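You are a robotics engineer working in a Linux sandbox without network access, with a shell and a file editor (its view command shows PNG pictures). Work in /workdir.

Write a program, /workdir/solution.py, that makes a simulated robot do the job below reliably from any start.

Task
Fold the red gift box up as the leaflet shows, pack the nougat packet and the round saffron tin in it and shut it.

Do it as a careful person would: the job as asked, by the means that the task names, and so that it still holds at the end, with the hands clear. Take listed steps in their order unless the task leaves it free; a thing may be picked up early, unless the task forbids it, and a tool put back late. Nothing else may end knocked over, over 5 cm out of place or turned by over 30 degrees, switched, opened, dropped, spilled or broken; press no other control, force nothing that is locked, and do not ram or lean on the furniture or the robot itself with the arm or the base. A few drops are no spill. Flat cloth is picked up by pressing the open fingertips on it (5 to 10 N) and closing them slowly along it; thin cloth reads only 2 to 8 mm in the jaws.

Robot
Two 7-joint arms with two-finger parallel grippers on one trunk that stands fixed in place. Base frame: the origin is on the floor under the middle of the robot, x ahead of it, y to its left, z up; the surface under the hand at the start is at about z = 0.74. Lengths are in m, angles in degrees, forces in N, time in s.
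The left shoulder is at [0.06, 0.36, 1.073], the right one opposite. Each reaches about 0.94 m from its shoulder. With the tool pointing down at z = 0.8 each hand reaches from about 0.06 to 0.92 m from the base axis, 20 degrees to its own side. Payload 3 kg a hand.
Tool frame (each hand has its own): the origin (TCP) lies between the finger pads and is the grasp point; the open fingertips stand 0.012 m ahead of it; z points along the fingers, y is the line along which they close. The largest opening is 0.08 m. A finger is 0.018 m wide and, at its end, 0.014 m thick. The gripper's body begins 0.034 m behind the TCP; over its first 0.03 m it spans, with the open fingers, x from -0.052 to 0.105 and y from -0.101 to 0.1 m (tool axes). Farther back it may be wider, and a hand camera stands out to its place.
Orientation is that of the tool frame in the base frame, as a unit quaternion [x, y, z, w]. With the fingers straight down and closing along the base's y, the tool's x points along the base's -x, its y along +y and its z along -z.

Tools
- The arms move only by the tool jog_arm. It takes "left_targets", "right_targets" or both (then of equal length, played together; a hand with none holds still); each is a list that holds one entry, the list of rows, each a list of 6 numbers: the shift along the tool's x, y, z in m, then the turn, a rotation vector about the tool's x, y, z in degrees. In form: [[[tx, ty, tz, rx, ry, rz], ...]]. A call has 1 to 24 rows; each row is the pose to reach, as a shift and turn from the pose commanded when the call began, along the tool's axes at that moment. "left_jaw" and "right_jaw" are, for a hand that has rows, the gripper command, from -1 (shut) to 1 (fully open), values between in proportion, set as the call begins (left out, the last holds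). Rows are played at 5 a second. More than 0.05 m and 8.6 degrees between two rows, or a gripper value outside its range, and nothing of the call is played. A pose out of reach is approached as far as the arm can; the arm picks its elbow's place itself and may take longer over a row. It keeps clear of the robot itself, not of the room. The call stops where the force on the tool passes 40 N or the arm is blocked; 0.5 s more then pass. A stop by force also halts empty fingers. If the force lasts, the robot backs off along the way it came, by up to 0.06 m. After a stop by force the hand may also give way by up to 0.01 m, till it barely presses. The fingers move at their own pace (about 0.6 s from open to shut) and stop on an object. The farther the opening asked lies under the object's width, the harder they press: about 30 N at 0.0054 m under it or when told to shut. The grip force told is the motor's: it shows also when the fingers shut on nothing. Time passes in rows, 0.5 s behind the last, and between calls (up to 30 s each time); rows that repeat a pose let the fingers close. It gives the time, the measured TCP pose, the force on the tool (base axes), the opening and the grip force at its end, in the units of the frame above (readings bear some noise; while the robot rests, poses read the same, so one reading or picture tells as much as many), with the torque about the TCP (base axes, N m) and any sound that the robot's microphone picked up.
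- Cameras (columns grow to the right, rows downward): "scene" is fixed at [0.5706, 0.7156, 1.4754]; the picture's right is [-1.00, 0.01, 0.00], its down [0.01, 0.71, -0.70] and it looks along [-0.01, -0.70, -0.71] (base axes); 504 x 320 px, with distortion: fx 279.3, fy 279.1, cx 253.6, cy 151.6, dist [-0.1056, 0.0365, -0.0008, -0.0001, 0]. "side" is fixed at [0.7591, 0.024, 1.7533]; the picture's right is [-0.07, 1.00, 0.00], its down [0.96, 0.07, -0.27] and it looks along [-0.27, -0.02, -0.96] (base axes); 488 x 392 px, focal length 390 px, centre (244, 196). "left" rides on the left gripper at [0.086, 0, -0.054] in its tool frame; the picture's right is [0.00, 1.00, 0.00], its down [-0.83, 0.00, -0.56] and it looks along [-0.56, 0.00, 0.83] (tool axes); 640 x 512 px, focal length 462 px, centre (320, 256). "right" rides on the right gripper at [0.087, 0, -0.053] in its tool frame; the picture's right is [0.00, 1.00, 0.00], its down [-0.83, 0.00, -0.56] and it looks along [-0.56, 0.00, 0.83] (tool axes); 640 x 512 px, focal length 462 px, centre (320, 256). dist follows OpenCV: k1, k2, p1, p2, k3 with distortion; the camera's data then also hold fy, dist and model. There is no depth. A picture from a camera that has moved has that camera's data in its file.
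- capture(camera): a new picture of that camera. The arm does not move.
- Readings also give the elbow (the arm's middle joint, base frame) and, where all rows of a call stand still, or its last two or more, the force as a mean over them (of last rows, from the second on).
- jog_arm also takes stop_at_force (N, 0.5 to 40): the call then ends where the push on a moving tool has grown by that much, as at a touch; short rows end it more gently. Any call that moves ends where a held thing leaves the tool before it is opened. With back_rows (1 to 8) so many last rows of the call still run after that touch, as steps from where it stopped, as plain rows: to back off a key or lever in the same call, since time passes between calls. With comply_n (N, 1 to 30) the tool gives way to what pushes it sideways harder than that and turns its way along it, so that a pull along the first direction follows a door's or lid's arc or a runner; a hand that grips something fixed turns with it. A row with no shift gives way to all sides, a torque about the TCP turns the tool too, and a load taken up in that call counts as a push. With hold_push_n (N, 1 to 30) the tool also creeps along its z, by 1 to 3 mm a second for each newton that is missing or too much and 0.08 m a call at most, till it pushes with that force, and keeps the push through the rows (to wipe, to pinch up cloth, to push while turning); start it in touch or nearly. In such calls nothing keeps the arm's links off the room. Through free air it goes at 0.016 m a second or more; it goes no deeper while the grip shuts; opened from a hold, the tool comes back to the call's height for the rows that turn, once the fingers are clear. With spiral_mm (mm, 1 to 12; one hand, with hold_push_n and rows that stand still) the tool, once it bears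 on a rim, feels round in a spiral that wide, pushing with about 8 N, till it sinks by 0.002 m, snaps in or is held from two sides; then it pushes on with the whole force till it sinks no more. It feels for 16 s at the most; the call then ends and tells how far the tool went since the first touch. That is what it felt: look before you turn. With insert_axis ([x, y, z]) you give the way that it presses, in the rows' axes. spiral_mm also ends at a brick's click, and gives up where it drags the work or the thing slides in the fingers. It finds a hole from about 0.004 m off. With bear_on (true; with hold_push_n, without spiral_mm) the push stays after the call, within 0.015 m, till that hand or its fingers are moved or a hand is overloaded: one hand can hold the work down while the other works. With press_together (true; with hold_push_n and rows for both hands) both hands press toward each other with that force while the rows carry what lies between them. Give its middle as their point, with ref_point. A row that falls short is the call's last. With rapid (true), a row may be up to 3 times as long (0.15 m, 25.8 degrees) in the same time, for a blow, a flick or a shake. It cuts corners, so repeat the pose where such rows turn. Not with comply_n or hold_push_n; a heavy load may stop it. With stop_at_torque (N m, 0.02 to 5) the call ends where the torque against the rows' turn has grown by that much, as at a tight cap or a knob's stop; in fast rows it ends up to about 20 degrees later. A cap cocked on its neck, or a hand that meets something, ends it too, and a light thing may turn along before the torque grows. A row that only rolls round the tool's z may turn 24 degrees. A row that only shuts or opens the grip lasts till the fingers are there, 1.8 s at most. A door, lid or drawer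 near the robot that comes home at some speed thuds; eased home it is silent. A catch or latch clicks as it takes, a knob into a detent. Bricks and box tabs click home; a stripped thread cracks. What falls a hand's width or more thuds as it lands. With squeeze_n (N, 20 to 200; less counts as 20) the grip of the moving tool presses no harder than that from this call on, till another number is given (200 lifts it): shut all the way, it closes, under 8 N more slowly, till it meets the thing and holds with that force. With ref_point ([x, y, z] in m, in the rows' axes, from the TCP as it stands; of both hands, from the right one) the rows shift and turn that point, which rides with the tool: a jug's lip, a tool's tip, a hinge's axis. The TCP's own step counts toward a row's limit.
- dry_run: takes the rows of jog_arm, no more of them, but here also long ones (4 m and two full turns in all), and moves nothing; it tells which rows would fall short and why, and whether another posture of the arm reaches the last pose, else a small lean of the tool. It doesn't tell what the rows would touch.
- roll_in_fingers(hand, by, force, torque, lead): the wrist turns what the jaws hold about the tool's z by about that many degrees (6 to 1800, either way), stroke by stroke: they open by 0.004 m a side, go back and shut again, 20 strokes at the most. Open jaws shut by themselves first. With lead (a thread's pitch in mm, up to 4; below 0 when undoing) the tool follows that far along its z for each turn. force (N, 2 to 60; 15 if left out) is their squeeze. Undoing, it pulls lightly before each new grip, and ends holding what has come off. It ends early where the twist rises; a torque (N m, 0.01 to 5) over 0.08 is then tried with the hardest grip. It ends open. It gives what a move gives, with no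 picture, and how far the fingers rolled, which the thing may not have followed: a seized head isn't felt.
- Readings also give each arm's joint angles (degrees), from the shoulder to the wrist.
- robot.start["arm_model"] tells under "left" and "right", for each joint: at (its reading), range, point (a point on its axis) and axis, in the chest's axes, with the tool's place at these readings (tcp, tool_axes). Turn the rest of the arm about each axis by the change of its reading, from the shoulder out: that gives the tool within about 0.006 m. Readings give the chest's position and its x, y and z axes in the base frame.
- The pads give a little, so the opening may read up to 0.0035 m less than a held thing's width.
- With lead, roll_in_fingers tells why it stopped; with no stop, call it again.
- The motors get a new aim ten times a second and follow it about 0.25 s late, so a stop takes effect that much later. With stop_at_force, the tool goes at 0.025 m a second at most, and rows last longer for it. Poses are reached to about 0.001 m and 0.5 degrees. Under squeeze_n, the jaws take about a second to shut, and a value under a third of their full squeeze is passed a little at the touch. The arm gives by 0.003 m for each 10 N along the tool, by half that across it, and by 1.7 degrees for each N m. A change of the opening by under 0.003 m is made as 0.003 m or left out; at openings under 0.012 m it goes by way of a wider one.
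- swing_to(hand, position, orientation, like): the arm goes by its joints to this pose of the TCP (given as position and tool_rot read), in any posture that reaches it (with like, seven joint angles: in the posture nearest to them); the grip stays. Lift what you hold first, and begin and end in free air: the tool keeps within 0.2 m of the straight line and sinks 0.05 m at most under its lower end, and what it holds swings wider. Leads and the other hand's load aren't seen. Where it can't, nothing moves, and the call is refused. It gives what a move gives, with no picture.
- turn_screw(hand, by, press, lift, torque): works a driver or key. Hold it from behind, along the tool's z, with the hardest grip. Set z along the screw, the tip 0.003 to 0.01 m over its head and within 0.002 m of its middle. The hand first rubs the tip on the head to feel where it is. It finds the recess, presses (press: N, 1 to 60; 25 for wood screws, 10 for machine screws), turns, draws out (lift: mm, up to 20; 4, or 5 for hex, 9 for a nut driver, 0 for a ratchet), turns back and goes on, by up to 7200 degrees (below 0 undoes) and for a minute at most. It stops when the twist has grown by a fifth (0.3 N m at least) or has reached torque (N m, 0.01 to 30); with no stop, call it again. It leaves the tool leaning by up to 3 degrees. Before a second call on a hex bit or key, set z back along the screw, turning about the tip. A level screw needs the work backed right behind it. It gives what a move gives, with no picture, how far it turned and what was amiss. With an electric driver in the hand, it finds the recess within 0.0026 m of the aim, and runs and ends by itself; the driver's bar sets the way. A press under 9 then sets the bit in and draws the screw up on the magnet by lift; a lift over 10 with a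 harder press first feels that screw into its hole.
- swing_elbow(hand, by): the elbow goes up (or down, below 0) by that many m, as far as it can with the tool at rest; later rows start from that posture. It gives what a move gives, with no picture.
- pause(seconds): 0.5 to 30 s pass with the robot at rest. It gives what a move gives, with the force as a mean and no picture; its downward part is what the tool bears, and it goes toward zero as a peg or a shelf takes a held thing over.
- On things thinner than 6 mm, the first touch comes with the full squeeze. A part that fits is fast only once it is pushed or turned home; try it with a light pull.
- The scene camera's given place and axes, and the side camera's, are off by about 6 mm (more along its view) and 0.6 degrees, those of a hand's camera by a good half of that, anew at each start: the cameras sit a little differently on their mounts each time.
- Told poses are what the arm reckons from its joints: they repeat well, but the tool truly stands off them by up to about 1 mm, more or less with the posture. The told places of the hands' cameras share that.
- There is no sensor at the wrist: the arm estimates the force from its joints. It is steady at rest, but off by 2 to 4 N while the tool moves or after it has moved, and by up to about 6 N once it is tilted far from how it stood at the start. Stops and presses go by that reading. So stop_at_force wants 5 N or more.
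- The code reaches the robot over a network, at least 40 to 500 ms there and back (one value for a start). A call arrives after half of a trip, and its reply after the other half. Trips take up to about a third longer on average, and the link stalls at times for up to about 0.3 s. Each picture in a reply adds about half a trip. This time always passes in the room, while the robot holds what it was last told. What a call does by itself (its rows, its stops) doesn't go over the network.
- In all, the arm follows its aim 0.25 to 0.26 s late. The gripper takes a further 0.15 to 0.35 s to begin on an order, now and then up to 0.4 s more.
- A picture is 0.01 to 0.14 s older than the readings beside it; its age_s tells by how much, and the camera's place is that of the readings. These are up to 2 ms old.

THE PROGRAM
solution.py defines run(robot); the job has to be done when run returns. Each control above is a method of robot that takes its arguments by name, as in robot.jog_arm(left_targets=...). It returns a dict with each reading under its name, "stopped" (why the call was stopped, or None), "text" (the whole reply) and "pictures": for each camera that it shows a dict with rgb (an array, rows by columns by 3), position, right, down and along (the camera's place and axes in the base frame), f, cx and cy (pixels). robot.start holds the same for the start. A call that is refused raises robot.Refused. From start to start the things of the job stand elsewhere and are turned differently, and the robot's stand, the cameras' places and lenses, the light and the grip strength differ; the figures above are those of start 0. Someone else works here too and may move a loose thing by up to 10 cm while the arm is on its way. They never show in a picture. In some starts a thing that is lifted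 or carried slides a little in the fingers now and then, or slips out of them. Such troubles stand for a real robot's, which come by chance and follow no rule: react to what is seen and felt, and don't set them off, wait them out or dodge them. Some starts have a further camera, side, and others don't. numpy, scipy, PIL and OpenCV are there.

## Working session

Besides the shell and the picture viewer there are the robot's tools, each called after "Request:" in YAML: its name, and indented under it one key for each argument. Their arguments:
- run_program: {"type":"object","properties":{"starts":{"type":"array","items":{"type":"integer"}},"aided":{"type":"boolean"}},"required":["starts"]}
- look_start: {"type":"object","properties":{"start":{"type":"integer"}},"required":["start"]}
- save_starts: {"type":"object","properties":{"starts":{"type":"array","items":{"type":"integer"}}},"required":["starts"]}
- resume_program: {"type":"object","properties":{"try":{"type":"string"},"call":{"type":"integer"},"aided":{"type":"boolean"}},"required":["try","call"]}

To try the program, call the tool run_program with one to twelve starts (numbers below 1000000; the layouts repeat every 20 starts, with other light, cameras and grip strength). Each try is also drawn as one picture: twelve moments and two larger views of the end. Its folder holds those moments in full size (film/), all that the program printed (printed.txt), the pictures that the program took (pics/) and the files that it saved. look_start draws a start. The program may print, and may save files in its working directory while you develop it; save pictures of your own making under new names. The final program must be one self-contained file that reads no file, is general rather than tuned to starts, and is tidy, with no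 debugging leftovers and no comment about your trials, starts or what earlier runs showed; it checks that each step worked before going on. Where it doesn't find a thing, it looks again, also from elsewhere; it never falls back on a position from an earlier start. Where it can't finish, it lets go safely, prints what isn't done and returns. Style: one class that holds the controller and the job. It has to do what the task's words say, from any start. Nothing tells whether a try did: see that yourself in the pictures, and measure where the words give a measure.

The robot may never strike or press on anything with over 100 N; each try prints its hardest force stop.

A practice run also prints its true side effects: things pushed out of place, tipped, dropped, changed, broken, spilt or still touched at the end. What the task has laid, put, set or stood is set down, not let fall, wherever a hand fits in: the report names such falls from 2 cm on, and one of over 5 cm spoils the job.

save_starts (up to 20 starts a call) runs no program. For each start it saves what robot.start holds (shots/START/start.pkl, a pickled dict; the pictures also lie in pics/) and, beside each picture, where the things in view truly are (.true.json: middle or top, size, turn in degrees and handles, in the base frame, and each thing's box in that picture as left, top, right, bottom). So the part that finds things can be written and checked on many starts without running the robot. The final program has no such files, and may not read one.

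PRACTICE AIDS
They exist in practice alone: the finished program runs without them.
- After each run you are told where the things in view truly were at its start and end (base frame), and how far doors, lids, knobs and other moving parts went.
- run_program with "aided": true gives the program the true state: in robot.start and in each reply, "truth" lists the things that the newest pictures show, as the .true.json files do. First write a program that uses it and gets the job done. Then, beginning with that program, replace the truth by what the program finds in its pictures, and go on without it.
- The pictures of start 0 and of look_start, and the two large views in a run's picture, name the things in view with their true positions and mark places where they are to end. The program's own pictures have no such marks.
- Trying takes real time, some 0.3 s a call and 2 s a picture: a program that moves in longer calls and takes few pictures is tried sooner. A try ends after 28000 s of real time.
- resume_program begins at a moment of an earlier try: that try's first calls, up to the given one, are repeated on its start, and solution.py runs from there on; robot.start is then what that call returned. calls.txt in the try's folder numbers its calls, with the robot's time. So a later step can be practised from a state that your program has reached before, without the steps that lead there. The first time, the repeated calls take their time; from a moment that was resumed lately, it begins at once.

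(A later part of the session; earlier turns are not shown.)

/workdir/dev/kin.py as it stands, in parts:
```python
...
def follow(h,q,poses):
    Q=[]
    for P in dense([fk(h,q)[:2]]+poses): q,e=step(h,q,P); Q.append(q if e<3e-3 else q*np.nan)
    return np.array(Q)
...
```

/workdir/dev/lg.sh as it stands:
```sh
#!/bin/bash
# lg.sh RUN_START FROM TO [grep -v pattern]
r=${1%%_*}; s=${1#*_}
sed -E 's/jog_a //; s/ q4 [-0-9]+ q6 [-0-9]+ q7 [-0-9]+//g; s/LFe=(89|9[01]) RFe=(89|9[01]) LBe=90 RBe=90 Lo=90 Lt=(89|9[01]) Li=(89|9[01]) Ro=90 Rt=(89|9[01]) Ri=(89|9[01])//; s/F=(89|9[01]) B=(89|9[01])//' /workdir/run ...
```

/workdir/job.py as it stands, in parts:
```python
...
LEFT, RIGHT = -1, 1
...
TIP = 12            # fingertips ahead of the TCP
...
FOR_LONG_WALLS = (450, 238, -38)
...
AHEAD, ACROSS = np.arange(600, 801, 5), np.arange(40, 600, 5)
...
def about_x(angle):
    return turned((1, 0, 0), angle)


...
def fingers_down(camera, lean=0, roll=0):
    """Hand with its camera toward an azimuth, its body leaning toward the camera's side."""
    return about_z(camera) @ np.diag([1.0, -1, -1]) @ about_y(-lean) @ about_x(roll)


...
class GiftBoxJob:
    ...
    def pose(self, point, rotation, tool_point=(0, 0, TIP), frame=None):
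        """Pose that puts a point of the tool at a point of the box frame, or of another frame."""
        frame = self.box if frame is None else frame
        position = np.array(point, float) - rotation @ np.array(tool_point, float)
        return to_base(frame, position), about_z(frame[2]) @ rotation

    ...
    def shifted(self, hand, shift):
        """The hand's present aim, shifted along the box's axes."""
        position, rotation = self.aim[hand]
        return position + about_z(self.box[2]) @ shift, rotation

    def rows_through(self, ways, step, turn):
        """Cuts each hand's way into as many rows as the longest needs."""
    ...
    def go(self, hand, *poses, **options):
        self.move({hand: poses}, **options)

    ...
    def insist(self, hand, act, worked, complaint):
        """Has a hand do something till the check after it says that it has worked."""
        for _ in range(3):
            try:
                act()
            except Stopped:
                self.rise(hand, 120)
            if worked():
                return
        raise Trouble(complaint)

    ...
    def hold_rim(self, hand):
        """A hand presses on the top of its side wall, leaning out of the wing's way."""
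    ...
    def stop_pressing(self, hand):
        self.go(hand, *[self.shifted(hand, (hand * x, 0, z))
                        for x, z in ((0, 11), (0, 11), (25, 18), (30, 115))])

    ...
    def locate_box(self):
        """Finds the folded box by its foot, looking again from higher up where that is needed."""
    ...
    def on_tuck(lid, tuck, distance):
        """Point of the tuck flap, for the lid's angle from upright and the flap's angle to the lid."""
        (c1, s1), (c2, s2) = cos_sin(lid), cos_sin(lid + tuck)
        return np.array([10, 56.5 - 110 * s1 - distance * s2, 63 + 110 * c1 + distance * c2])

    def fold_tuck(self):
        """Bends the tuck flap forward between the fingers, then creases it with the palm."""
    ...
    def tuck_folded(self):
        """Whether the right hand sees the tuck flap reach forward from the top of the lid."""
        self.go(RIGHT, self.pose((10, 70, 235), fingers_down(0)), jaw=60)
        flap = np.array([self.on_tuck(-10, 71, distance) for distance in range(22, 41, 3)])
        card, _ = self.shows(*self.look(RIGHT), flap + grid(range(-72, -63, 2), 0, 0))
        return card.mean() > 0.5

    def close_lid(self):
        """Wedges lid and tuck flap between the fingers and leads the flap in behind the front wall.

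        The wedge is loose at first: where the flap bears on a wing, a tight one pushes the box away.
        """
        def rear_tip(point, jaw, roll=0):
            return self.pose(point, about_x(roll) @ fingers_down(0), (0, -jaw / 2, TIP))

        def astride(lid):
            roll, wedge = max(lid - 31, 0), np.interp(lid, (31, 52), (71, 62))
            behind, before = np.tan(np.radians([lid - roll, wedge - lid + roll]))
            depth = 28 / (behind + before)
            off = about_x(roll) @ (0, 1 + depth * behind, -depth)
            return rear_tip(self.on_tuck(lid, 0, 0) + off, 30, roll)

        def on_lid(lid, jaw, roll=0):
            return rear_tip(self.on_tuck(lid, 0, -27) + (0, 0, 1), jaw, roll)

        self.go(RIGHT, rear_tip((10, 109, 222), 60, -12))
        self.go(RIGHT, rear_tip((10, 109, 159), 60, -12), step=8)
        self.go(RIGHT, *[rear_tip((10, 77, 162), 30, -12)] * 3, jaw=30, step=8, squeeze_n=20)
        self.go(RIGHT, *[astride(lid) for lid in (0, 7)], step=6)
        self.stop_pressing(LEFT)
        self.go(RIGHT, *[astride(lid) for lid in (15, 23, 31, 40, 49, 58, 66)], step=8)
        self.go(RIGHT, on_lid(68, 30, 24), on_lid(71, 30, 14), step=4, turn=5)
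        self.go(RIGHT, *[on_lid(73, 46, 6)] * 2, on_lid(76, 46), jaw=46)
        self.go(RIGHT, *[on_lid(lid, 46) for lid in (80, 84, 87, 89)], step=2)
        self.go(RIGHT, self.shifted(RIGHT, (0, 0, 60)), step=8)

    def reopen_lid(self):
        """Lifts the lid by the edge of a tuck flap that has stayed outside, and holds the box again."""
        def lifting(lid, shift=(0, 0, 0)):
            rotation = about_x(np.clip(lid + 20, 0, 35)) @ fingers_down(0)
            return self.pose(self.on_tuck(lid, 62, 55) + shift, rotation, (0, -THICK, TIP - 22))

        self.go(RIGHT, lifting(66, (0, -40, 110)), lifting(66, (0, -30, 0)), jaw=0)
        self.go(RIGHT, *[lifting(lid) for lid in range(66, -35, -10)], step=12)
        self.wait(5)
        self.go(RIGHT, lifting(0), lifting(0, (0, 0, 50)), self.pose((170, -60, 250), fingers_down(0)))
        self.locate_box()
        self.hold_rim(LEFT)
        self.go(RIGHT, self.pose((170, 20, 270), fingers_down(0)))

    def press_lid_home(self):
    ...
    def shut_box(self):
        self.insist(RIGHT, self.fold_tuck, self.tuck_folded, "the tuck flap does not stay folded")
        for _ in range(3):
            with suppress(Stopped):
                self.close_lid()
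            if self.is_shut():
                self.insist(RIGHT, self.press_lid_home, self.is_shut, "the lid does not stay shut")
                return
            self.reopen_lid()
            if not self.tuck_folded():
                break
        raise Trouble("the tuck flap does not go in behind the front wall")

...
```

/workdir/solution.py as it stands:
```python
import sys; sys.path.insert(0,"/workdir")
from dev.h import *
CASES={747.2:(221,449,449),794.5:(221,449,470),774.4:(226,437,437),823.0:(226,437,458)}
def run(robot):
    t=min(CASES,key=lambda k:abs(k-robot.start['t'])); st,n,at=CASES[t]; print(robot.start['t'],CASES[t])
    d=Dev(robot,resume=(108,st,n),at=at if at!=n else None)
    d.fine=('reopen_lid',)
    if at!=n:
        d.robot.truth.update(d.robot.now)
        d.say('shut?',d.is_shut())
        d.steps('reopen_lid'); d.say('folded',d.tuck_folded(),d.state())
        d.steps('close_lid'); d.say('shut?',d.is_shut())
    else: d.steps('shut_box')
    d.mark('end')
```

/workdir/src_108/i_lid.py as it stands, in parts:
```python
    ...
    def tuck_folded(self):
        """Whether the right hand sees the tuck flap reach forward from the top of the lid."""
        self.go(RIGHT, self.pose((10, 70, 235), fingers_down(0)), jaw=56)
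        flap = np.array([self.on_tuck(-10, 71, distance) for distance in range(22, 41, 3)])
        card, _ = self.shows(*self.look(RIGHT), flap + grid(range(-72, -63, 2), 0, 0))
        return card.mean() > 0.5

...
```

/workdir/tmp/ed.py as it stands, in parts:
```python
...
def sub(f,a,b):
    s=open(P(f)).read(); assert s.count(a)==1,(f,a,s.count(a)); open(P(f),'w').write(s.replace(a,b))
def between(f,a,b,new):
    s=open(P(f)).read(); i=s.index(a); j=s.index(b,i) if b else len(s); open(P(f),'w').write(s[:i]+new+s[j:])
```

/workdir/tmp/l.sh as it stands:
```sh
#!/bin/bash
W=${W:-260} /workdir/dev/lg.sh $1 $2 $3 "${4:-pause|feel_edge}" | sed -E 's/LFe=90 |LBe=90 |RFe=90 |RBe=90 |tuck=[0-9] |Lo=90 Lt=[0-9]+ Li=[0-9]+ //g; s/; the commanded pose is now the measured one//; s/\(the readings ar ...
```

```bash
cd /workdir; F() { W=260 tmp/l.sh $1 $2 $3 "pause" | sed -E 's/Ro=90 Rt=[0-9]+ Ri=[0-9]+ //; s/nou.*//; s/[LR][FB]e=[0-9]+ //g' | cut -c1-170; }; F 109_226 459 520; echo; F 110_221 457 490
```

```text
#459 rise:320 r p[9 -50 239] F[1 0 0] w4 [+3 +4 -2] lid=50 tuck=61 Lw=92 Rw=96 
#460 locate_box:1040 r p[105 -85 147] F[0 0 0] w0
#462 locate_box:1041 right match 0.74 fit 67 [492.4 215. -93. ] [+2 -1 +0] F=9
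#463 is_shut:1242 r p[123 -75 192] F[-1 1 0] w80 [+2 -1 +0] lid=50 tuck=61 Lw=92 Rw=96 
#465 is_shut:1243 right shows card 1.00 mat 0.00 edge 0.00 shut? False
#466 reopen_lid:1221 r p[10 -133 167] F[1 -1 1] w40
#467 reopen_lid:1221 r p[10 -123 57] F[1 0 0] w0
#468 reopen_lid:1222 r p[10 -92 57] F[0 0 1] w0 [+2 -1 +0] lid=50 tuck=68 Lw=92 Rw=96 
#469 reopen_lid:1222 r p[10 -89 81] F[0 0 0] w0
#470 reopen_lid:1222 r p[10 -81 105] F[1 1 0] w0 [+2 -1 +0] lid=41 tuck=67 Lw=92 Rw=96 
#471 reopen_lid:1222 r p[10 -68 128] F[1 -1 0] w0 [+2 -1 +0] lid=33 tuck=66 Lw=92 Rw=96 
#472 reopen_lid:1222 r p[10 -53 148] F[0 0 0] w0 [+2 -1 +0] lid=24 tuck=65 Lw=92 Rw=96 
#473 reopen_lid:1222 r p[10 -34 164] F[0 -1 0] w0 [+3 +1 +1] lid=16 tuck=64 Lw=92 Rw=96 
#474 reopen_lid:1222 r p[10 -14 178] F[1 0 -1] w0 [+3 +1 +1] lid=6 tuck=63 Lw=92 Rw=96 
#475 reopen_lid:1222 r p[9 6 188] F[1 -1 0] w0 [+3 +1 +1] lid=-4 tuck=62 Lw=92 Rw=96 
#476 reopen_lid:1222 r p[9 28 195] F[0 -2 0] w0 [+3 +1 +1] lid=-14 tuck=61 Lw=92 Rw=96 
#477 reopen_lid:1222 r p[10 53 197] F[0 1 -1] w0 [+3 +1 +1] lid=-24 tuck=60 Lw=92 Rw=96 
#478 reopen_lid:1222 r p[9 78 193] F[1 0 0] w0 [+3 +1 +1 tilt1] lid=-32 tuck=57 Lw=92 Rw=96 
#480 reopen_lid:1224 r p[9 -3 184] F[1 -1 1] w0 [+3 +1 +1] lid=-5 tuck=57 Lw=92 Rw=96 
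#481 reopen_lid:1224 r p[9 -2 234] F[1 1 -1] w0
#482 reopen_lid:1224 r p[169 -61 262] F[1 1 0] w0
#483 locate_box:1040 r p[105 -84 146] F[1 0 0] w0
#485 locate_box:1041 right match 0.72 fit 67 [493.9 214. -92.1] [+2 -1 +0] F=9
#486 hold_rim:653 l p[-150 -30 137] F[2 2 -1] w30 [+2 -1 +0] lid=-5 tuck=57 Lw=92 Rw=96 
#487 hold_rim:655 l p[-87 -29 89] F[1 2 -1] w30
#488 press:304 l p[-87 -29 78] F[1 2 14] w30
#489 press:304 l p[-87 -29 78] F[1 2 13] w30
#490 press:304 l p[-88 -29 78] F[1 3 20] w30
#491 reopen_lid:1227 r p[169 19 283] F[2 1 -1] w0
#492 tuck_folded:1181 r p[9 70 248] F[1 0 0] w60
#494 tuck_folded:1183 right shows card 1.00 mat 0.00 edge 0.00 folded True [+2 -1 +0] lid=-5 tuck=57 Lw=92 Rw=96 
#495 close_lid:1204 r p[9 82 241] F[0 0 1] w60
#496 close_lid:1205 r p[10 82 178] F[-2 0 3] w60 [+2 -1 +0] lid=-6 tuck=99 Lw=92 Rw=96 
#497 close_lid:1206 r p[10 64 178] F[0 1 2] w30 [+2 -1 +0] lid=-5 tuck=108 Lw=92 Rw=96 
#498 close_lid:1207 r p[10 31 172] F[0 -1 2] w30 [+2 -1 +0] lid=13 tuck=112 Lw=92 Rw=96 
#499 stop_pressing:662 l p[-117 -30 188] F[1 2 -2] w30
#500 close_lid:1209 r p[10 -38 99] F[1 -1 1] w30 [+1 +15 +0] lid=68 tuck=87 Lw=92 Rw=96 
#501 close_lid:1210 r p[10 -39 99] F[-1 0 0] w30 [+2 +16 +0] lid=73 tuck=68 Lw=92 Rw=96 
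#502 close_lid:1211 r p[10 -47 96] F[-1 2 1] w46 [+3 +12 -2] lid=76 tuck=68 Lw=92 Rw=96 
#503 close_lid:1212 r p[10 -49 78] F[3 0 3] w46 [+3 +12 -2] lid=87 tuck=60 Lw=92 Rw=96 
#504 close_lid:1213 r p[10 -50 138] F[0 0 -1] w46 [+3 +12 -2] lid=54 tuck=60 Lw=92 Rw=96 
#505 rise:320 r p[10 -50 239] F[2 0 0] w10 [+3 +12 -2] lid=48 tuck=60 Lw=92 Rw=96 
#506 locate_box:1040 r p[105 -85 147] F[0 0 0] w0
#508 locate_box:1041 right match 0.75 fit 67 [507. 212.7 -94.2] [+2 -1 +0] F=9
#509 is_shut:1242 r p[123 -76 192] F[0 1 0] w79 [+2 -1 +0] lid=48 tuck=60 Lw=92 Rw=96 
#511 is_shut:1243 right shows card 1.00 mat 0.00 edge 0.00 shut? False

#457 fold_tuck:1177 r p[9 61 220] F[-1 -1 0] w80 [-1 +1 +1] F=90 B=88 lid=-14 tuck=67 Rt=91 Lw=94 Rw=96 
#458 tuck_folded:1181 r p[10 70 247] F[0 -1 2] w60
#460 tuck_folded:1183 right shows card 1.00 mat 0.00 edge 0.00
#461 close_lid:1204 r p[10 82 240] F[-1 0 1] w60 [-1 +1 +1] lid=-14 tuck=67 Rt=91 Lw=94 Rw=96 
#462 close_lid:1205 r p[10 83 177] F[0 -2 2] w60 [-1 +1 +1] lid=-20 tuck=105 Rt=91 Lw=94 Rw=96 
#463 close_lid:1206 r p[10 65 177] F[0 1 1] w37 [-1 +1 +1] lid=-11 tuck=105 Rt=91 Lw=94 Rw=96 
#464 close_lid:1207 r p[10 32 172] F[0 0 3] w30 [-1 +1 +1] lid=7 tuck=109 Rt=91 Lw=94 Rw=96 
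#465 stop_pressing:662 l p[-116 -30 186] F[-1 -2 -1] w30 [-2 +1 +1] lid=7 tuck=109 Rt=91 Ri=88 Lw=94 Rw=96 
#466 close_lid:1209 r p[10 -36 99] F[0 -1 3] w30 [-1 +7 +0] lid=66 tuck=110 Lw=94 Rw=96 
#467 close_lid:1210 r p[10 -39 100] F[0 0 2] w30 [-1 +5 +0] lid=70 tuck=103 Lw=94 Rw=96 
#468 close_lid:1211 r p[9 -47 96] F[-1 1 3] w46 [-1 +1 -3] lid=74 tuck=102 Lw=94 Rw=96 
#469 close_lid:1212 r p[10 -49 78] F[-1 -1 3] w46 [-1 +1 -3] lid=88 tuck=92 Lw=94 Rw=96 
#470 close_lid:1213 r p[10 -49 138] F[-1 0 -1] w46
#471 rise:320 r p[10 -49 240] F[-1 0 0] w22
#472 locate_box:1040 r p[105 -85 147] F[-2 0 3] w0
#474 locate_box:1041 right match 0.75 fit 67 [490.3 218.5 -92.7] [+2 -0 -0] F=8
#475 is_shut:1242 r p[123 -74 192] F[0 -2 0] w80 [+2 -0 -0] lid=88 tuck=92 Lw=94 Rw=96 
#477 is_shut:1243 right shows card 0.00 mat 1.00 edge 0.00 shows card 0.00 mat 1.00 edge 0.00
#478 press_lid_home:1233 r p[10 -35 86] F[0 -1 2] w20
#479 press:304 r p[10 -35 73] F[0 0 4] w0 [+2 -0 -0] lid=91 tuck=89 Lw=94 Rw=96 
#480 press:304 r p[10 -35 73] F[1 -1 12] w0 [+2 -0 -0] lid=92 tuck=88 Lw=94 Rw=96 
#481 press:304 r p[10 -35 73] F[3 -1 14] w0
#483 press_lid_home:1236 r p[10 -35 142] F[-1 -1 1] w0 [+2 -1 -0] lid=91 tuck=88 Lw=94 Rw=96 
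#484 rise:320 r p[9 -35 241] F[-1 -1 1] w0
#485 locate_box:1040 r p[105 -84 148] F[-2 0 3] w0
#487 locate_box:1041 right match 0.75 fit 67 [489.9 217.9 -92.7] [+1 -1 -0] F=8
#488 is_shut:1242 r p[123 -75 192] F[-1 -2 0] w80 [+1 -1 -0] lid=91 tuck=88 Lw=94 Rw=96 
#490 is_shut:1243 right shows card 0.00 mat 1.00 edge 0.00 shows card 0.00 mat 1.00 edge 0.00
```

```bash
cd /workdir; sed -i "s/d.fine=('reopen_lid',)/d.fine=('close_lid',)/" solution.py; cat > tmp/f.sh <<'EOF'
#!/bin/bash
cd /workdir; W=260 tmp/l.sh $1 $2 $3 "${4:-pause}" | sed -E 's/Ro=90 Rt=[0-9]+ Ri=[0-9]+ //; s/nou.*//; s/[LR][FB]e=[0-9]+ //g' | cut -c1-170
EOF
chmod +x tmp/f.sh
```

```text
(no output)
```

Request:
resume_program:
  try: "108_start226"
  call: 458
  aided: true

```text
start 226: the program ran to its end; ended at 909 s after 55 calls; force stops 0; side effects: none; picture: runs/111_start226/film.png
truly, at the start (base frame, m): red gift box middle [0.495, 0.1, 0.741], turned -81.0 degrees; nougat packet middle [0.489, -0.337, 0.759], turned -150.0 degrees; red gift box inside top [0.499, 0.101, 0.742], turned -81.0 degrees; round saffron tin middle [0.435, -0.257, 0.758], turned -138.0 degrees; red gift box left outer wall middle [0.476, 0.215, 0.741], turned to -0.0 degrees (shut 90.0, open 0.0); red gift box left back ear middle [0.561, 0.221, 0.741], turned to 0.0 degrees (shut 90.0, open 0.0); red gift box back wall middle [0.581, 0.114, 0.741], turned to -0.0 degrees (shut 90.0, open 0.0); red gift box left wall top middle [0.47, 0.248, 0.741], turned to 0.0 degrees (shut 90.0, open 0.0); red gift box left front ear middle [0.393, 0.193, 0.741], turned to -0.0 degrees (shut 90.0, open 0.0); red gift box front wall middle [0.409, 0.086, 0.741], turned to 0.0 degrees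 (shut 90.0, open 0.0); red gift box left inner wall middle [0.465, 0.281, 0.741], turned to 0.0 degrees (shut 90.0, open 0.0); red gift box left lid wing middle [0.65, 0.228, 0.741], turned to 0.0 degrees (shut 90.0, open 0.0); red gift box lid middle [0.665, 0.128, 0.741], turned to -0.0 degrees (shut 90.0, open 0.0); red gift box right back ear middle [0.597, 0.007, 0.741], turned to 0.0 degrees (shut 90.0, open 0.0); red gift box right outer wall middle [0.514, -0.015, 0.741], turned to -0.0 degrees (shut 90.0, open 0.0); red gift box right front ear middle [0.428, -0.021, 0.741], turned to -0.0 degrees (shut 90.0, open 0.0)
truly, at the end (base frame, m): red gift box middle [0.51, 0.213, 0.741], turned -91.0 degrees; nougat packet middle [0.513, 0.244, 0.752], turned -180.0 degrees; round saffron tin middle [0.507, 0.186, 0.751], turned -136.0 degrees; red gift box tuck flap middle [0.451, 0.214, 0.859], turned to 58.4 degrees (shut 90.0, open 0.0); red gift box right lid wing middle [0.505, 0.138, 0.818], turned to 96.2 degrees (shut 90.0, open 0.0); red gift box right wall top middle [0.509, 0.13, 0.803], turned to 88.8 degrees (shut 90.0, open 0.0); red gift box lid middle [0.521, 0.213, 0.836], turned to 51.9 degrees (shut 90.0, open 0.0); red gift box left inner wall middle [0.511, 0.294, 0.773], turned to 90.0 degrees (shut 90.0, open 0.0); red gift box right outer wall middle [0.509, 0.127, 0.772], turned to 89.6 degrees (shut 90.0, open 0.0); red gift box front wall middle [0.455, 0.214, 0.772], turned to 90.8 degrees (shut 90.0, open 0.0); red gift box back wall middle [0.566, 0.213, 0.772], turned to 91.1 degrees (shut 90.0, open 0.0); gift board middle [0.464, -0.3, 0.744], turned -146.0 degrees
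truly, parts that move: red gift box left outer wall turns from 90 (shut) to 0 (open) degrees: -0 at the start, -0 to 90.4 on the way, 89.6 at the end; red gift box left back ear turns from 90 (shut) to 0 (open) degrees: 0 at the start, 0 to 0 on the way, 0 at the end; red gift box back wall turns from 90 (shut) to 0 (open) degrees: -0 at the start, -0 to 91.2 on the way, 91.1 at the end; red gift box left wall top turns from 90 (shut) to 0 (open) degrees: 0 at the start, 0 to 89.4 on the way, 89.4 at the end; red gift box left front ear turns from 90 (shut) to 0 (open) degrees: -0 at the start, -0 to -0 on the way, -0 at the end; red gift box front wall turns from 90 (shut) to 0 (open) degrees: 0 at the start, 0 to 91.2 on the way, 90.8 at the end; red gift box left inner wall turns from 90 (shut) to 0 (open) degrees: 0 at the start, 0 to 90 on the way, 90 at the end; red gift box left lid wing turns from 90 (shut) to 0 (open) degrees: 0 at the start, 0 to 0 on the way, 0 at the end
823.0 (226, 437, 458)
shut? False
folded True [+2 -1 -0] F=91 B=89 lid=-5 tuck=55 RFe=90 Lo=90 Lt=89 Li=90 Ro=90 Rt=89 Ri=90 Rw=96 nou[-29   2  12] rou[29 -6 11] 
shut? False
== 513 t909 end [+2 -1 -0] F=91 B=91 lid=52 tuck=58 RFe=90 Lo=90 Lt=89 Li=90 Ro=90 Rt=89 Ri=90 Rw=96 nou[-29   1  12] rou[29 -4 11]
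```

```bash
cd /workdir; tmp/f.sh 111_226 494 530
```

```text
#494 close_lid:1209 r p[10 -23 125] F[0 1 2] w30 [-0 +15 +3] lid=54 tuck=89 Rw=96 
#495 close_lid:1209 r p[10 -31 111] F[0 0 1] w30 [+1 +18 +3] lid=62 tuck=84 Rw=96 
#496 close_lid:1209 r p[10 -38 97] F[2 0 1] w30 [-0 +18 +3] lid=70 tuck=81 Rw=96 
#497 close_lid:1210 r p[11 -39 100] F[1 0 0] w30 [+1 +18 +3] lid=70 tuck=68 Rw=96 
#498 close_lid:1210 r p[10 -39 99] F[2 1 1] w30 [+1 +18 +3] lid=73 tuck=68 Rw=96 
#499 close_lid:1211 r p[10 -47 98] F[0 0 0] w46 [+1 +17 +2] lid=74 tuck=67 Rw=96 
#500 close_lid:1211 r p[10 -47 98] F[0 0 0] w46
#501 close_lid:1211 r p[11 -46 96] F[0 -1 0] w46 [+1 +17 +2] lid=77 tuck=67 Rw=96 
#502 close_lid:1212 r p[11 -48 90] F[0 -1 1] w46 [+1 +17 +2] lid=81 tuck=67 Rw=96 
#503 close_lid:1212 r p[10 -48 84] F[0 2 1] w46 [+1 +17 +2] lid=84 tuck=67 Rw=96 
#504 close_lid:1212 r p[10 -49 80] F[1 0 2] w46 [+1 +17 +2] lid=86 tuck=64 Rw=96 
#505 close_lid:1212 r p[10 -50 78] F[2 -1 5] w46 [+1 +17 +2] lid=87 tuck=59 Rw=96 
#506 close_lid:1213 r p[10 -50 137] F[1 0 0] w46 [+1 +17 +2] lid=55 tuck=58 Rw=96 
#507 rise:320 r p[10 -50 239] F[1 0 0] w0 [+1 +17 +2] lid=52 tuck=58 Rw=96 
#508 locate_box:1040 r p[105 -85 147] F[1 0 0] w0
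#510 locate_box:1041 right [+1 +17 +2] lid=52 tuck=58 Rw=96 
#511 is_shut:1242 r p[123 -76 192] F[0 -1 1] w79 [+2 -1 -0] lid=52 tuck=58 Rw=96 
#513 is_shut:1243 right shows card 1.00 mat 0.00 edge 0.00 shut? False
```

```bash
cd /workdir; tmp/f.sh 111_226 478 494; grep -n -i "mass\|weigh" -r start0/* shots/6/* 2>/dev/null | head -3
```

```text
#478 reopen_lid:1227 r p[170 19 283] F[0 2 0] w0 [+2 -1 -0] lid=-5 tuck=55 Rw=96 
#479 tuck_folded:1181 r p[9 70 248] F[1 0 1] w60
#481 tuck_folded:1183 right shows card 1.00 mat 0.00 edge 0.00 folded True [+2 -1 -0] lid=-5 tuck=55 Rw=96 
#482 close_lid:1204 r p[10 81 241] F[1 0 0] w60
#483 close_lid:1205 r p[10 81 179] F[1 0 4] w60 [+2 -1 -0] lid=-6 tuck=96 Rw=96 
#484 close_lid:1206 r p[10 64 178] F[1 0 2] w37 [+2 -1 -0] lid=-3 tuck=104 Rw=96 
#485 close_lid:1206 r p[10 64 178] F[1 0 2] w30 [+2 -1 -0] lid=-4 tuck=107 Rw=96 
#486 close_lid:1206 r p[11 64 178] F[1 0 2] w30
#487 close_lid:1207 r p[10 42 177] F[-1 0 1] w30 [+2 -1 -0] lid=6 tuck=111 Rw=96 
#488 close_lid:1207 r p[10 30 172] F[0 0 2] w30 [+2 -1 -0] lid=14 tuck=111 Rw=96 
#489 stop_pressing:662 l p[-117 -30 187] F[2 2 -2] w30 [+2 -1 -0] lid=14 tuck=112 Rw=96 
#490 close_lid:1209 r p[10 18 166] F[2 0 2] w30 [+2 -0 -0] lid=21 tuck=110 Rw=96 
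#491 close_lid:1209 r p[10 6 159] F[1 0 2] w30 [+2 -0 -0] lid=28 tuck=109 Rw=96 
#492 close_lid:1209 r p[10 -2 150] F[0 -1 1] w30 [+1 +9 +4] lid=36 tuck=93 Rw=96 
#493 close_lid:1209 r p[10 -14 138] F[1 -1 0] w30 [-0 +12 +3] lid=45 tuck=92 Rw=96 
#494 close_lid:1209 r p[10 -23 125] F[0 1 2] w30 [-0 +15 +3] lid=54 tuck=89 Rw=96 
```

```bash
cd /workdir; cat > tmp/e1.py <<'EOF'
from ed import *
f='i_lid.py'
sub(f,'''fingers_down(0)), jaw=60)
        flap''','''fingers_down(0)), jaw=56)
        flap''')
between(f,'    def close_lid(self):','    def reopen_lid(self):','''    def close_lid(self):
        """Wedges lid and tuck flap between the fingers and leads the flap in behind the front wall.

        The lid first has to lie against the rear finger: a flap held by the front one alone pushes
        the box away.
        """
        def rear_tip(point, jaw, roll):
            return self.pose(point, about_x(roll) @ fingers_down(0), (0, -jaw / 2, TIP))

        def on_lid(lid, jaw, roll=0, depth=27):
            return rear_tip(self.on_tuck(lid, 0, -depth) + about_x(lid) @ (0, 1, 0), jaw, roll)

        self.go(RIGHT, rear_tip((10, 100, 220), 35, -18), jaw=35)
        self.go(RIGHT, rear_tip((10, 100, 163), 35, -18), on_lid(0, 35, -26, 10), on_lid(20, 35, -28, 9),
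                step=8)
        self.go(RIGHT, on_lid(20, 35, -8, 16), step=4, turn=4)
        self.go(RIGHT, on_lid(20, 30, -11), on_lid(20, 30, -11), jaw=30, step=3, squeeze_n=20)
        self.go(RIGHT, *[on_lid(lid, 30, lid - 31) for lid in (29, 38, 47, 56, 66)], step=8)
        self.go(RIGHT, on_lid(68, 30, 24), on_lid(71, 30, 14), step=4, turn=5)
        self.go(RIGHT, *[on_lid(73, 46, 6)] * 2, on_lid(76, 46), jaw=46)
        self.go(RIGHT, *[on_lid(lid, 46) for lid in (80, 84, 87, 89)], step=2)
        self.go(RIGHT, self.shifted(RIGHT, (0, 0, 60)), step=8)

''')
sub(f,'''outside, and holds the box again."""''','''outside the front wall."""''')
sub(f,'''        self.go(RIGHT, lifting(0), lifting(0, (0, 0, 50)), self.pose((170, -60, 250), fingers_down(0)))
        self.locate_box()
        self.hold_rim(LEFT)
        self.go(RIGHT, self.pose((170, 20, 270), fingers_down(0)))
''','''        self.go(RIGHT, lifting(0), lifting(0, (0, 0, 65)), step=20)
''')
sub(f,'''        for _ in range(3):
            with suppress(Stopped):
                self.close_lid()''','''        self.stop_pressing(LEFT)
        for _ in range(3):
            with suppress(Stopped):
                self.close_lid()''')
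sub(f,'''            if not self.tuck_folded():
                break
''','')
EOF
cat tmp/ed.py; cd tmp; python e1.py; cd ..; python dev/build.py; python dev/dry.py | tail -1; sed -n '/def close_lid/,/def shut_box/p' job.py | head -50; cat dev/dry.py | head -70
```

```text
def P(f): return '/workdir/src/'+f+('' if f.endswith('.py') else '.py')
def sub(f,a,b):
    s=open(P(f)).read(); assert s.count(a)==1,(f,a,s.count(a)); open(P(f),'w').write(s.replace(a,b))
def between(f,a,b,new):
    s=open(P(f)).read(); i=s.index(a); j=s.index(b,i) if b else len(s); open(P(f),'w').write(s[:i]+new+s[j:])
shut_box[] UNREACHABLE
    def close_lid(self):
        """Wedges lid and tuck flap between the fingers and leads the flap in behind the front wall.

        The lid first has to lie against the rear finger: a flap held by the front one alone pushes
        the box away.
        """
        def rear_tip(point, jaw, roll):
            return self.pose(point, about_x(roll) @ fingers_down(0), (0, -jaw / 2, TIP))

        def on_lid(lid, jaw, roll=0, depth=27):
            return rear_tip(self.on_tuck(lid, 0, -depth) + about_x(lid) @ (0, 1, 0), jaw, roll)

        self.go(RIGHT, rear_tip((10, 100, 220), 35, -18), jaw=35)
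        self.go(RIGHT, rear_tip((10, 100, 163), 35, -18), on_lid(0, 35, -26, 10), on_lid(20, 35, -28, 9),
                step=8)
        self.go(RIGHT, on_lid(20, 35, -8, 16), step=4, turn=4)
        self.go(RIGHT, on_lid(20, 30, -11), on_lid(20, 30, -11), jaw=30, step=3, squeeze_n=20)
        self.go(RIGHT, *[on_lid(lid, 30, lid - 31) for lid in (29, 38, 47, 56, 66)], step=8)
        self.go(RIGHT, on_lid(68, 30, 24), on_lid(71, 30, 14), step=4, turn=5)
        self.go(RIGHT, *[on_lid(73, 46, 6)] * 2, on_lid(76, 46), jaw=46)
        self.go(RIGHT, *[on_lid(lid, 46) for lid in (80, 84, 87, 89)], step=2)
        self.go(RIGHT, self.shifted(RIGHT, (0, 0, 60)), step=8)

    def reopen_lid(self):
        """Lifts the lid by the edge of a tuck flap that has stayed outside the front wall."""
        def lifting(lid, shift=(0, 0, 0)):
            rotation = about_x(np.clip(lid + 20, 0, 35)) @ fingers_down(0)
            return self.pose(self.on_tuck(lid, 62, 55) + shift, rotation, (0, -THICK, TIP - 22))

        self.go(RIGHT, lifting(66, (0, -40, 110)), lifting(66, (0, -30, 0)), jaw=0)
        self.go(RIGHT, *[lifting(lid) for lid in range(66, -35, -10)], step=12)
        self.wait(5)
        self.go(RIGHT, lifting(0), lifting(0, (0, 0, 65)), step=20)

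    def press_lid_home(self):
        def over(z):
            return self.pose((10, -36, 64 + z), fingers_down(0))

        self.go(RIGHT, over(70), over(10), jaw=0, step=15)
        self.press(RIGHT, over, 13)
        self.wait(4)
        self.go(RIGHT, over(10), over(65), step=20)

    def is_shut(self):
        """Whether no card stands up over the box's top or out before its front wall."""
        self.rise(RIGHT, 240, jaw=0)
        self.locate_box()
        self.go(RIGHT, self.pose((120, -75, 180), fingers_down(0, 15)), jaw=80)
        view, = self.look(RIGHT)
        above = grid(-78, range(-50, -9, 5), range(74, 85, 5))
"""Kinematic run of job.py: reach margins and the points that the hands sweep."""
import sys; sys.path.insert(0,'/workdir')
import numpy as np, job
from job import *
from dev.fake import *
FEET={0:((862,255),(745,-150)),1:((930,420),(870,8)),2:((772,297),(805,-118)),3:((847,412),(732,20)),4:((845,285),(820,-132)),5:((826,310),(746,-103)),6:((772,281),(866,-128)),7:((937,427),(800,37)),8:((765,477),(735,57)),9:((652,444),(787,53)),10:((915,345),(890,-70)),11:((745,220),(839,-189)),12:((822,282),(785,-140)),13:((690,347),(785,-67)),14:((822,472),(688,77)),15:((692,517),(787,105)),16:((802,372),(877,-45)),17:((740,497),(815,80)),18:((792,207),(762,-208)),19:((762,520),(790,98))}
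def hand_points(p,R,w):
    P=[(x,y,12) for x in(-10,10) for y in(-w/2-14,w/2+14)]+[(x,y,z) for x in(-30,30) for y in(-100,100) for z in(-34,-95)]+[(105,y,z) for y in(-22,22) for z in(-38,-72)]+[(-52,y,z) for y in(-25,25) for z in(-40,-90)]
    return p+np.array(P)@R.T
def clearance(P,foot,end=False):
    a,b=np.array(foot,float); u=(a-b)/np.linalg.norm(a-b); n=np.array([u[1],-u[0]]); d=P[:,:2]-(a+b)/2
    f=-(d@n)+np.minimum(P[:,2],265)*.727; e=np.abs(d@u)-210
    return np.max([f,e,P[:,2]-265],axis=0).min()
class Rec(Fake):
    Refused=KeyError
    def __init__(s,*a): super().__init__(*a); s.pts=[]
    def jog_arm(s,**k):
        for h in M:
            for r in k.get(h+'_targets',[[]])[0]:
                p,R=s.c[h]; s.pts.append(hand_points((p+R@r[:3])*1000-TABLE,R@Rot.from_rotvec(r[3:],degrees=True).as_matrix(),s.w[h]*1000))
        return super().jog_arm(**k)
class Dry(GiftBoxJob):
    def look(s,*c): return [None]*len(c)
    def refit(s,*a,**k): return {LEFT:None,RIGHT:None}
    def bare(s,*a): return True
    def shows(s,v,P): return [np.zeros(P.shape[:-1])]*2
    def holds_card(s,h): return True
    def confirm_blank(s): pass
    def press(s,h,f,n): s.go(h,f(-3))
    def feel_edge(s,h,f,o,e): s.go(h,f(e+12,5),f(e,0)); return e,0
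    def click_tabs(s,h): s.clicks+=2
    def search(s,*a): return 1,s.box
    def fit_box(s,*a,**k): return 1000
    def tuck_folded(s): super().tuck_folded(); return True
    def spot(s,*a): return 1,s.box
def dry(box,steps,tell=False,setup=None):
    f=Rec(); j=Dry(f); j.box=box; j.leaflet=ACROSS*0+800; out={}
    if setup: setup(j)
    for st in steps:
        name,*a=st if isinstance(st,tuple) else (st,); f.pts=[]; f.worst=[]
        try: getattr(j,name)(*a)
        except SystemExit: out[name+str(a and a[0])]=None; break
        out[name+(str(a[0])[:2] if a else '')]=(np.vstack(f.pts),np.array(f.worst).min(0))
    return out
ALL=['pin_blank','fold_front_wall','raise_back_wall','crease_back_wall','turn_for_ears',('fold_ears',LEFT),('fold_ears',RIGHT),'straighten_walls','fold_left_wall','fold_right_wall','locate_box',('packed',TIN),'fold_wings','shut_box']
def line(w): return 'sig %.3f mrg %3.0f gap %3.0f low %3.0f q6 %3.0f q4 %3.0f..%3.0f'%(w[0],w[1],w[2]*1000,(w[3]-.74)*1000,w[4],w[6],-w[5])
if __name__=='__main__':
    for k,v in dry(FOR_LONG_WALLS,ALL).items():
        if v is None: print(k,'UNREACHABLE'); continue
        c={s:clearance(v[0],f) for s,f in FEET.items()}
        print(k.ljust(17),line(v[1]),' '.join('%d:%.0f'%(s,x) for s,x in sorted(c.items(),key=lambda t:t[1])[:5]))!!! unreachable right [0.57706471 0.2        0.97682048]
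```

```bash
cd /workdir; cat dev/fake.py | head -70; cat solution.py
```

```text
import numpy as np
from dev.kin import *
def capsules(h,q):
    p,T,J,P,A=fk(h,q); z=T[:,2]; w=P[4]; f=A[4]*np.sign(A[4]@(w-P[3])); b=A[5]*(-1 if h=='left' else 1)
    C=[(P[0],P[2],.07),(P[3]-.05*A[3],P[3]+.05*A[3],.065),(w-.38*f,w-.24*f,.06),(w-.24*f+.03*b,w-.1*f+.08*b,.04),(w-.1*f+.08*b,w+.08*b,.052),(w,p-.207*z,.058),(p-.245*z,p-.12*z,.05),
       (p-.07*z-.07*T[:,1],p-.07*z+.07*T[:,1],.04),(p-.07*z,p-.06*z+.09*T[:,0],.028)]
    return np.array([np.r_[a+(b-a)*t,r] for a,b,r in C for t in np.linspace(0,1,5)])
def gap(ql,qr):
    a,b=capsules('left',ql),capsules('right',qr)
    return (np.linalg.norm(a[:,None,:3]-b[None,:,:3],axis=2)-a[:,None,3]-b[None,:,3]).min()
class Fake:
    """Kinematics only: tells the worst conditioning, joint margin and arm gap of each call."""
    def __init__(s,box=(.47,.28,-65)):
        s.q={h:np.array(M[h]['at']) for h in M}; s.c={h:fk(h,s.q[h])[:2] for h in M}; s.w={h:.08 for h in M}; s.t=0; s.box=box; s.start=s.reply(); s.worst=[]
    def reply(s):
        r=dict(stopped=None,text='',t=s.t,truth=[dict(name='red gift box',centre=np.array([*s.box[:2],.741]),yaw=s.box[2],tilt=0)])
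        for h in M: r.update({h+'_moment':np.zeros(3),h+'_position':s.c[h][0]+(0,0,s.pen(h)),h+'_tool_rot':Rot.from_matrix(s.c[h][1]).as_quat(),h+'_force':np.array([0,0,2000*s.pen(h)]),h+'_grip_width':s.w[h],h+'_elbow':fk(h,s.q[h])[3][3],h+'_joint angles':s.q[h].round(1).tolist()})
        return r
    def pen(s,h):
        p,R=s.c[h]; w=s.w[h]; return max(0,.74-min((p+R@(x,y,.012))[2] for x in(-.0105,.0105) for y in(-w/2-.014,w/2+.014)))
    def jog_arm(s,**k):
        hs=[h for h in M if h+'_targets' in k]; c0=dict(s.c); sg=1;mg=999;gp=9;zl=9;q6=999;q4=0;q4m=999
        for i in range(len(k[hs[0]+'_targets'][0])):
            for h in hs:
                r=np.array(k[h+'_targets'][0][i]); s.c[h]=(c0[h][0]+c0[h][1]@r[:3],c0[h][1]@Rot.from_rotvec(r[3:],degrees=True).as_matrix())
                q=follow(h,s.q[h],[s.c[h]])[-1]
                if np.isnan(q[0]): print('!!! unreachable',h,s.c[h][0],file=__import__('sys').stderr); raise SystemExit
                s.q[h]=q; sg=min(sg,sigma(h,q)); mg=min(mg,margin(h,q)); q6=min(q6,q[5]); q4=max(q4,q[3]); q4m=min(q4m,q[3]); c=capsules(h,q)[:30]; zl=min(zl,(c[:,2]-c[:,3]).min())
            gp=min(gp,gap(s.q['left'],s.q['right'])); s.t+=.2
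        for h in hs:
            if h+'_jaw' in k: s.w[h]=(k[h+'_jaw']+1)*.04
        s.t+=.7; s.worst.append((sg,mg,gp,zl,q6,-q4,q4m)); return s.reply()
    def swing_to(s,hand,position,orientation,like):
        s.c[hand]=(np.array(position),Rot.from_quat(orientation).as_matrix()); s.q[hand]=follow(hand,np.array(like,float),[s.c[hand]])[-1]; s.t+=4; return s.reply()
    def swing_elbow(s,hand,by):
        z=lambda q: fk(hand,q)[3][3][2]; q=s.q[hand]; z1=z(q)+by; sg=1 if (z(swivel(hand,q,3))-z(q))*by>0 else -1
        for _ in range(60):
            q2=swivel(hand,q,3*sg)
            if abs(z(q2)-z1)>=abs(z(q)-z1) or margin(hand,q2)<2: break
            q=q2
        s.q[hand]=q; s.t+=2; return s.reply()
    def capture(s,camera): return {}
    def pause(s,seconds): return s.reply()
    def tell(s,tag):
        w=np.array(s.worst).min(0); s.worst=[]
        print('%-14s t%.0f sigma %.3f margin %.0f gap %.0f low %.0f q6 %.0f q4 %.0f..%.0f'%(tag,s.t,w[0],w[1],w[2]*1000,(w[3]-.74)*1000,w[4],w[6],-w[5]),*[np.round(s.q[h]).astype(int) for h in M],*[fk(h,s.q[h])[3][3].round(2).tolist() for h in M],file=__import__('sys').stderr)
import sys; sys.path.insert(0,"/workdir")
from dev.h import *
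CASES={747.2:(221,449,449),794.5:(221,449,470),774.4:(226,437,437),823.0:(226,437,458)}
def run(robot):
    t=min(CASES,key=lambda k:abs(k-robot.start['t'])); st,n,at=CASES[t]; print(robot.start['t'],CASES[t])
    d=Dev(robot,resume=(108,st,n),at=at if at!=n else None)
    d.fine=('close_lid',)
    if at!=n:
        d.robot.truth.update(d.robot.now)
        d.say('shut?',d.is_shut())
        d.steps('reopen_lid'); d.say('folded',d.tuck_folded(),d.state())
        d.steps('close_lid'); d.say('shut?',d.is_shut())
    else: d.steps('shut_box')
    d.mark('end')
```

```bash
cd /workdir; cat > tmp/reach.py <<'EOF'
import sys; sys.path.insert(0,'/workdir')
from dev.dry import *
import copy
f=Rec(); j=Dry(f); j.box=FOR_LONG_WALLS; j.leaflet=ACROSS*0+800
for st in ALL[:-1]:
    name,*a=st if isinstance(st,tuple) else (st,); getattr(j,name)(*a)
j.fold_tuck(); j.tuck_folded(); q0=f.q['right'].copy(); p0=j.aim[RIGHT]
print(q0.round())
for box in ((490,210,-90),(505,222,-90),(510,215,-82)):
  for lean in (0,10,20):
    o=[]
    for y,z,roll in ((100,220,-12),(109,222,-12),(100,220,-18),(100,163,-18),(57,163,-26),(22,158,-28),(22,158,-20)):
        P=j.pose((10,y,z),about_x(roll)@fingers_down(0,lean),(0,-17.5,TIP),frame=box)
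        rows=j.rows_through({RIGHT:[P]},8,3)[RIGHT]
        q=follow('right',q0,[((p+TABLE)/1000,R) for p,R in rows])[-1]
        o.append('%4.0f'%q[3])
    print(box,lean,*o)
EOF
python tmp/reach.py
```

```text
[ 30.  46.  28.  67. -21.  72. -32.]
(490, 210, -90) 0   41   29  nan  nan   38   56   67
(490, 210, -90) 10   63   59   53   57   62   72   80
(490, 210, -90) 20   76   73   69   71   76   84   90
(505, 222, -90) 0  nan  nan  nan  nan  nan   39   58
(505, 222, -90) 10   51   46   29   41   50   63   73
(505, 222, -90) 20   68   64   59   62   68   77   84
(510, 215, -82) 0  nan  nan  nan  nan  nan  nan   52
(510, 215, -82) 10   32  nan  nan  nan   34   54   68
(510, 215, -82) 20   57   52   43   48   57   69   79
```

```bash
cd /workdir; cat > tmp/e1.py <<'EOF'
from ed import *
f='i_lid.py'
sub(f,'''        def rear_tip(point, jaw, roll):
            return self.pose(point, about_x(roll) @ fingers_down(0), (0, -jaw / 2, TIP))

        def on_lid(lid, jaw, roll=0, depth=27):
            return rear_tip(self.on_tuck(lid, 0, -depth) + about_x(lid) @ (0, 1, 0), jaw, roll)

        self.go(RIGHT, rear_tip((10, 100, 220), 35, -18), jaw=35)
        self.go(RIGHT, rear_tip((10, 100, 163), 35, -18), on_lid(0, 35, -26, 10), on_lid(20, 35, -28, 9),
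                step=8)
''','''        def rear_tip(point, jaw, roll, lean):
            return self.pose(point, about_x(roll) @ fingers_down(0, lean), (0, -jaw / 2, TIP))

        def on_lid(lid, jaw, roll=0, depth=27, lean=0):
            return rear_tip(self.on_tuck(lid, 0, -depth) + about_x(lid) @ (0, 1, 0), jaw, roll, lean)

        self.go(RIGHT, rear_tip((10, 100, 220), 35, -18, 18), jaw=35)
        self.go(RIGHT, rear_tip((10, 100, 163), 35, -18, 18), on_lid(0, 35, -26, 9, 14),
                on_lid(20, 35, -28, 9, 6), step=8)
''')
EOF
cd tmp; python e1.py; cd ..; python dev/build.py; cat > tmp/reach.py <<'EOF'
import sys; sys.path.insert(0,'/workdir')
from dev.dry import *
import copy
f=Rec(); j=Dry(f); j.box=FOR_LONG_WALLS; j.leaflet=ACROSS*0+800
for st in ALL[:-2]:
    name,*a=st if isinstance(st,tuple) else (st,); getattr(j,name)(*a)
for box in ((490,210,-90),(505,222,-90),(510,210,-90),(503,224,-82),(503,224,-98),(475,197,-90),(490,230,-90),(490,190,-90)):
    k=copy.deepcopy(j); k.box=box; k.check_box=lambda:None; o=[]
    for name,*a in (('fold_wings',),('fold_tuck',),('tuck_folded',),('stop_pressing',LEFT),('close_lid',),('is_shut',),('reopen_lid',),('close_lid',)):
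        k.robot.worst=[]
        try: getattr(k,name)(*a)
        except SystemExit: o.append(name+' UNREACH'); break
        w=np.array(k.robot.worst).min(0); o.append('%s m%.0f q4 %.0f g%.0f'%(name[:7],w[1],w[6],w[2]*1000))
    print(box,' | '.join(o))
EOF
python tmp/reach.py 2>&1; grep -h "fit .* -9[0-9]\.\|fit .* -8[0-9]\." runs/10[78]_*/log.txt | awk '{print $3,$4,$5,$6}' | tr -d '[]' | awk '$1>470&&$1<530&&$2<260{dx=$1-490;dy=$2-210; print int(sqrt(dx*dx+dy*dy)/3)*3}' | sort -n | uniq -c | paste -sd' '
```

```text
(490, 210, -90) fold_wi m15 q4 92 g64 | fold_tu m45 q4 68 g87 | tuck_fo m53 q4 67 g147 | stop_pr m23 q4 149 g123 | close_l m43 q4 66 g94 | is_shut m43 q4 94 g101 | reopen_ m44 q4 68 g96 | close_l m44 q4 66 g94
(505, 222, -90) fold_wi m15 q4 91 g63 | fold_tu m40 q4 59 g87 | tuck_fo m49 q4 58 g142 | stop_pr m26 q4 146 g123 | close_l m39 q4 55 g94 | is_shut m47 q4 88 g101 | reopen_ m44 q4 59 g96 | close_l m39 q4 55 g94
(510, 210, -90) fold_wi m15 q4 91 g64 | fold_tu m41 q4 62 g87 | tuck_fo m50 q4 61 g144 | stop_pr m26 q4 146 g123 | close_l m40 q4 58 g94 | is_shut m46 q4 90 g101 | reopen_ m46 q4 62 g96 | close_l m40 q4 58 g94
(503, 224, -82) fold_wi m15 q4 91 g62 | fold_tu m37 q4 53 g87 | tuck_fo m45 q4 53 g151 | stop_pr m18 q4 153 g123 | close_l m29 q4 35 g94 | is_shut m49 q4 89 g101 | reopen_ m41 q4 53 g96 | close_l m29 q4 35 g94
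(503, 224, -98) fold_wi m3 q4 92 g63 | fold_tu m32 q4 62 g87 | tuck_fo m40 q4 61 g138 | stop_pr m34 q4 139 g123 | close_l m29 q4 62 g94 | is_shut m44 q4 84 g101 | reopen_ m37 q4 62 g85 | close_l m30 q4 63 g94
(475, 197, -90) fold_wi m15 q4 92 g65 | fold_tu m45 q4 76 g87 | tuck_fo m56 q4 75 g148 | stop_pr m19 q4 152 g123 | close_l m46 q4 74 g94 | is_shut m39 q4 99 g101 | reopen_ m40 q4 76 g96 | close_l m46 q4 74 g94
(490, 230, -90) fold_wi m15 q4 91 g62 | fold_tu m42 q4 61 g87 | tuck_fo m50 q4 60 g145 | stop_pr m24 q4 148 g123 | close_l m41 q4 59 g94 | is_shut m46 q4 89 g101 | reopen_ m46 q4 61 g92 | close_l m41 q4 59 g94
(490, 190, -90) fold_wi m15 q4 92 g65 | fold_tu m46 q4 74 g87 | tuck_fo m56 q4 73 g149 | stop_pr m21 q4 150 g123 | close_l m45 q4 72 g94 | is_shut m40 q4 98 g101 | reopen_ m41 q4 74 g96 | close_l m46 q4 72 g94
     38 0      40 3      22 6       5 9       2 12       1 15       3 27       1 30       1 33       1 36       1 105       3 108
```

```bash
cd /workdir; sed -i "s/; d.say('folded',d.tuck_folded(),d.state())//" solution.py; cat solution.py | tail -6
```

```text
        d.robot.truth.update(d.robot.now)
        d.say('shut?',d.is_shut())
        d.steps('reopen_lid')
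        d.steps('close_lid'); d.say('shut?',d.is_shut())
    else: d.steps('shut_box')
    d.mark('end')
```

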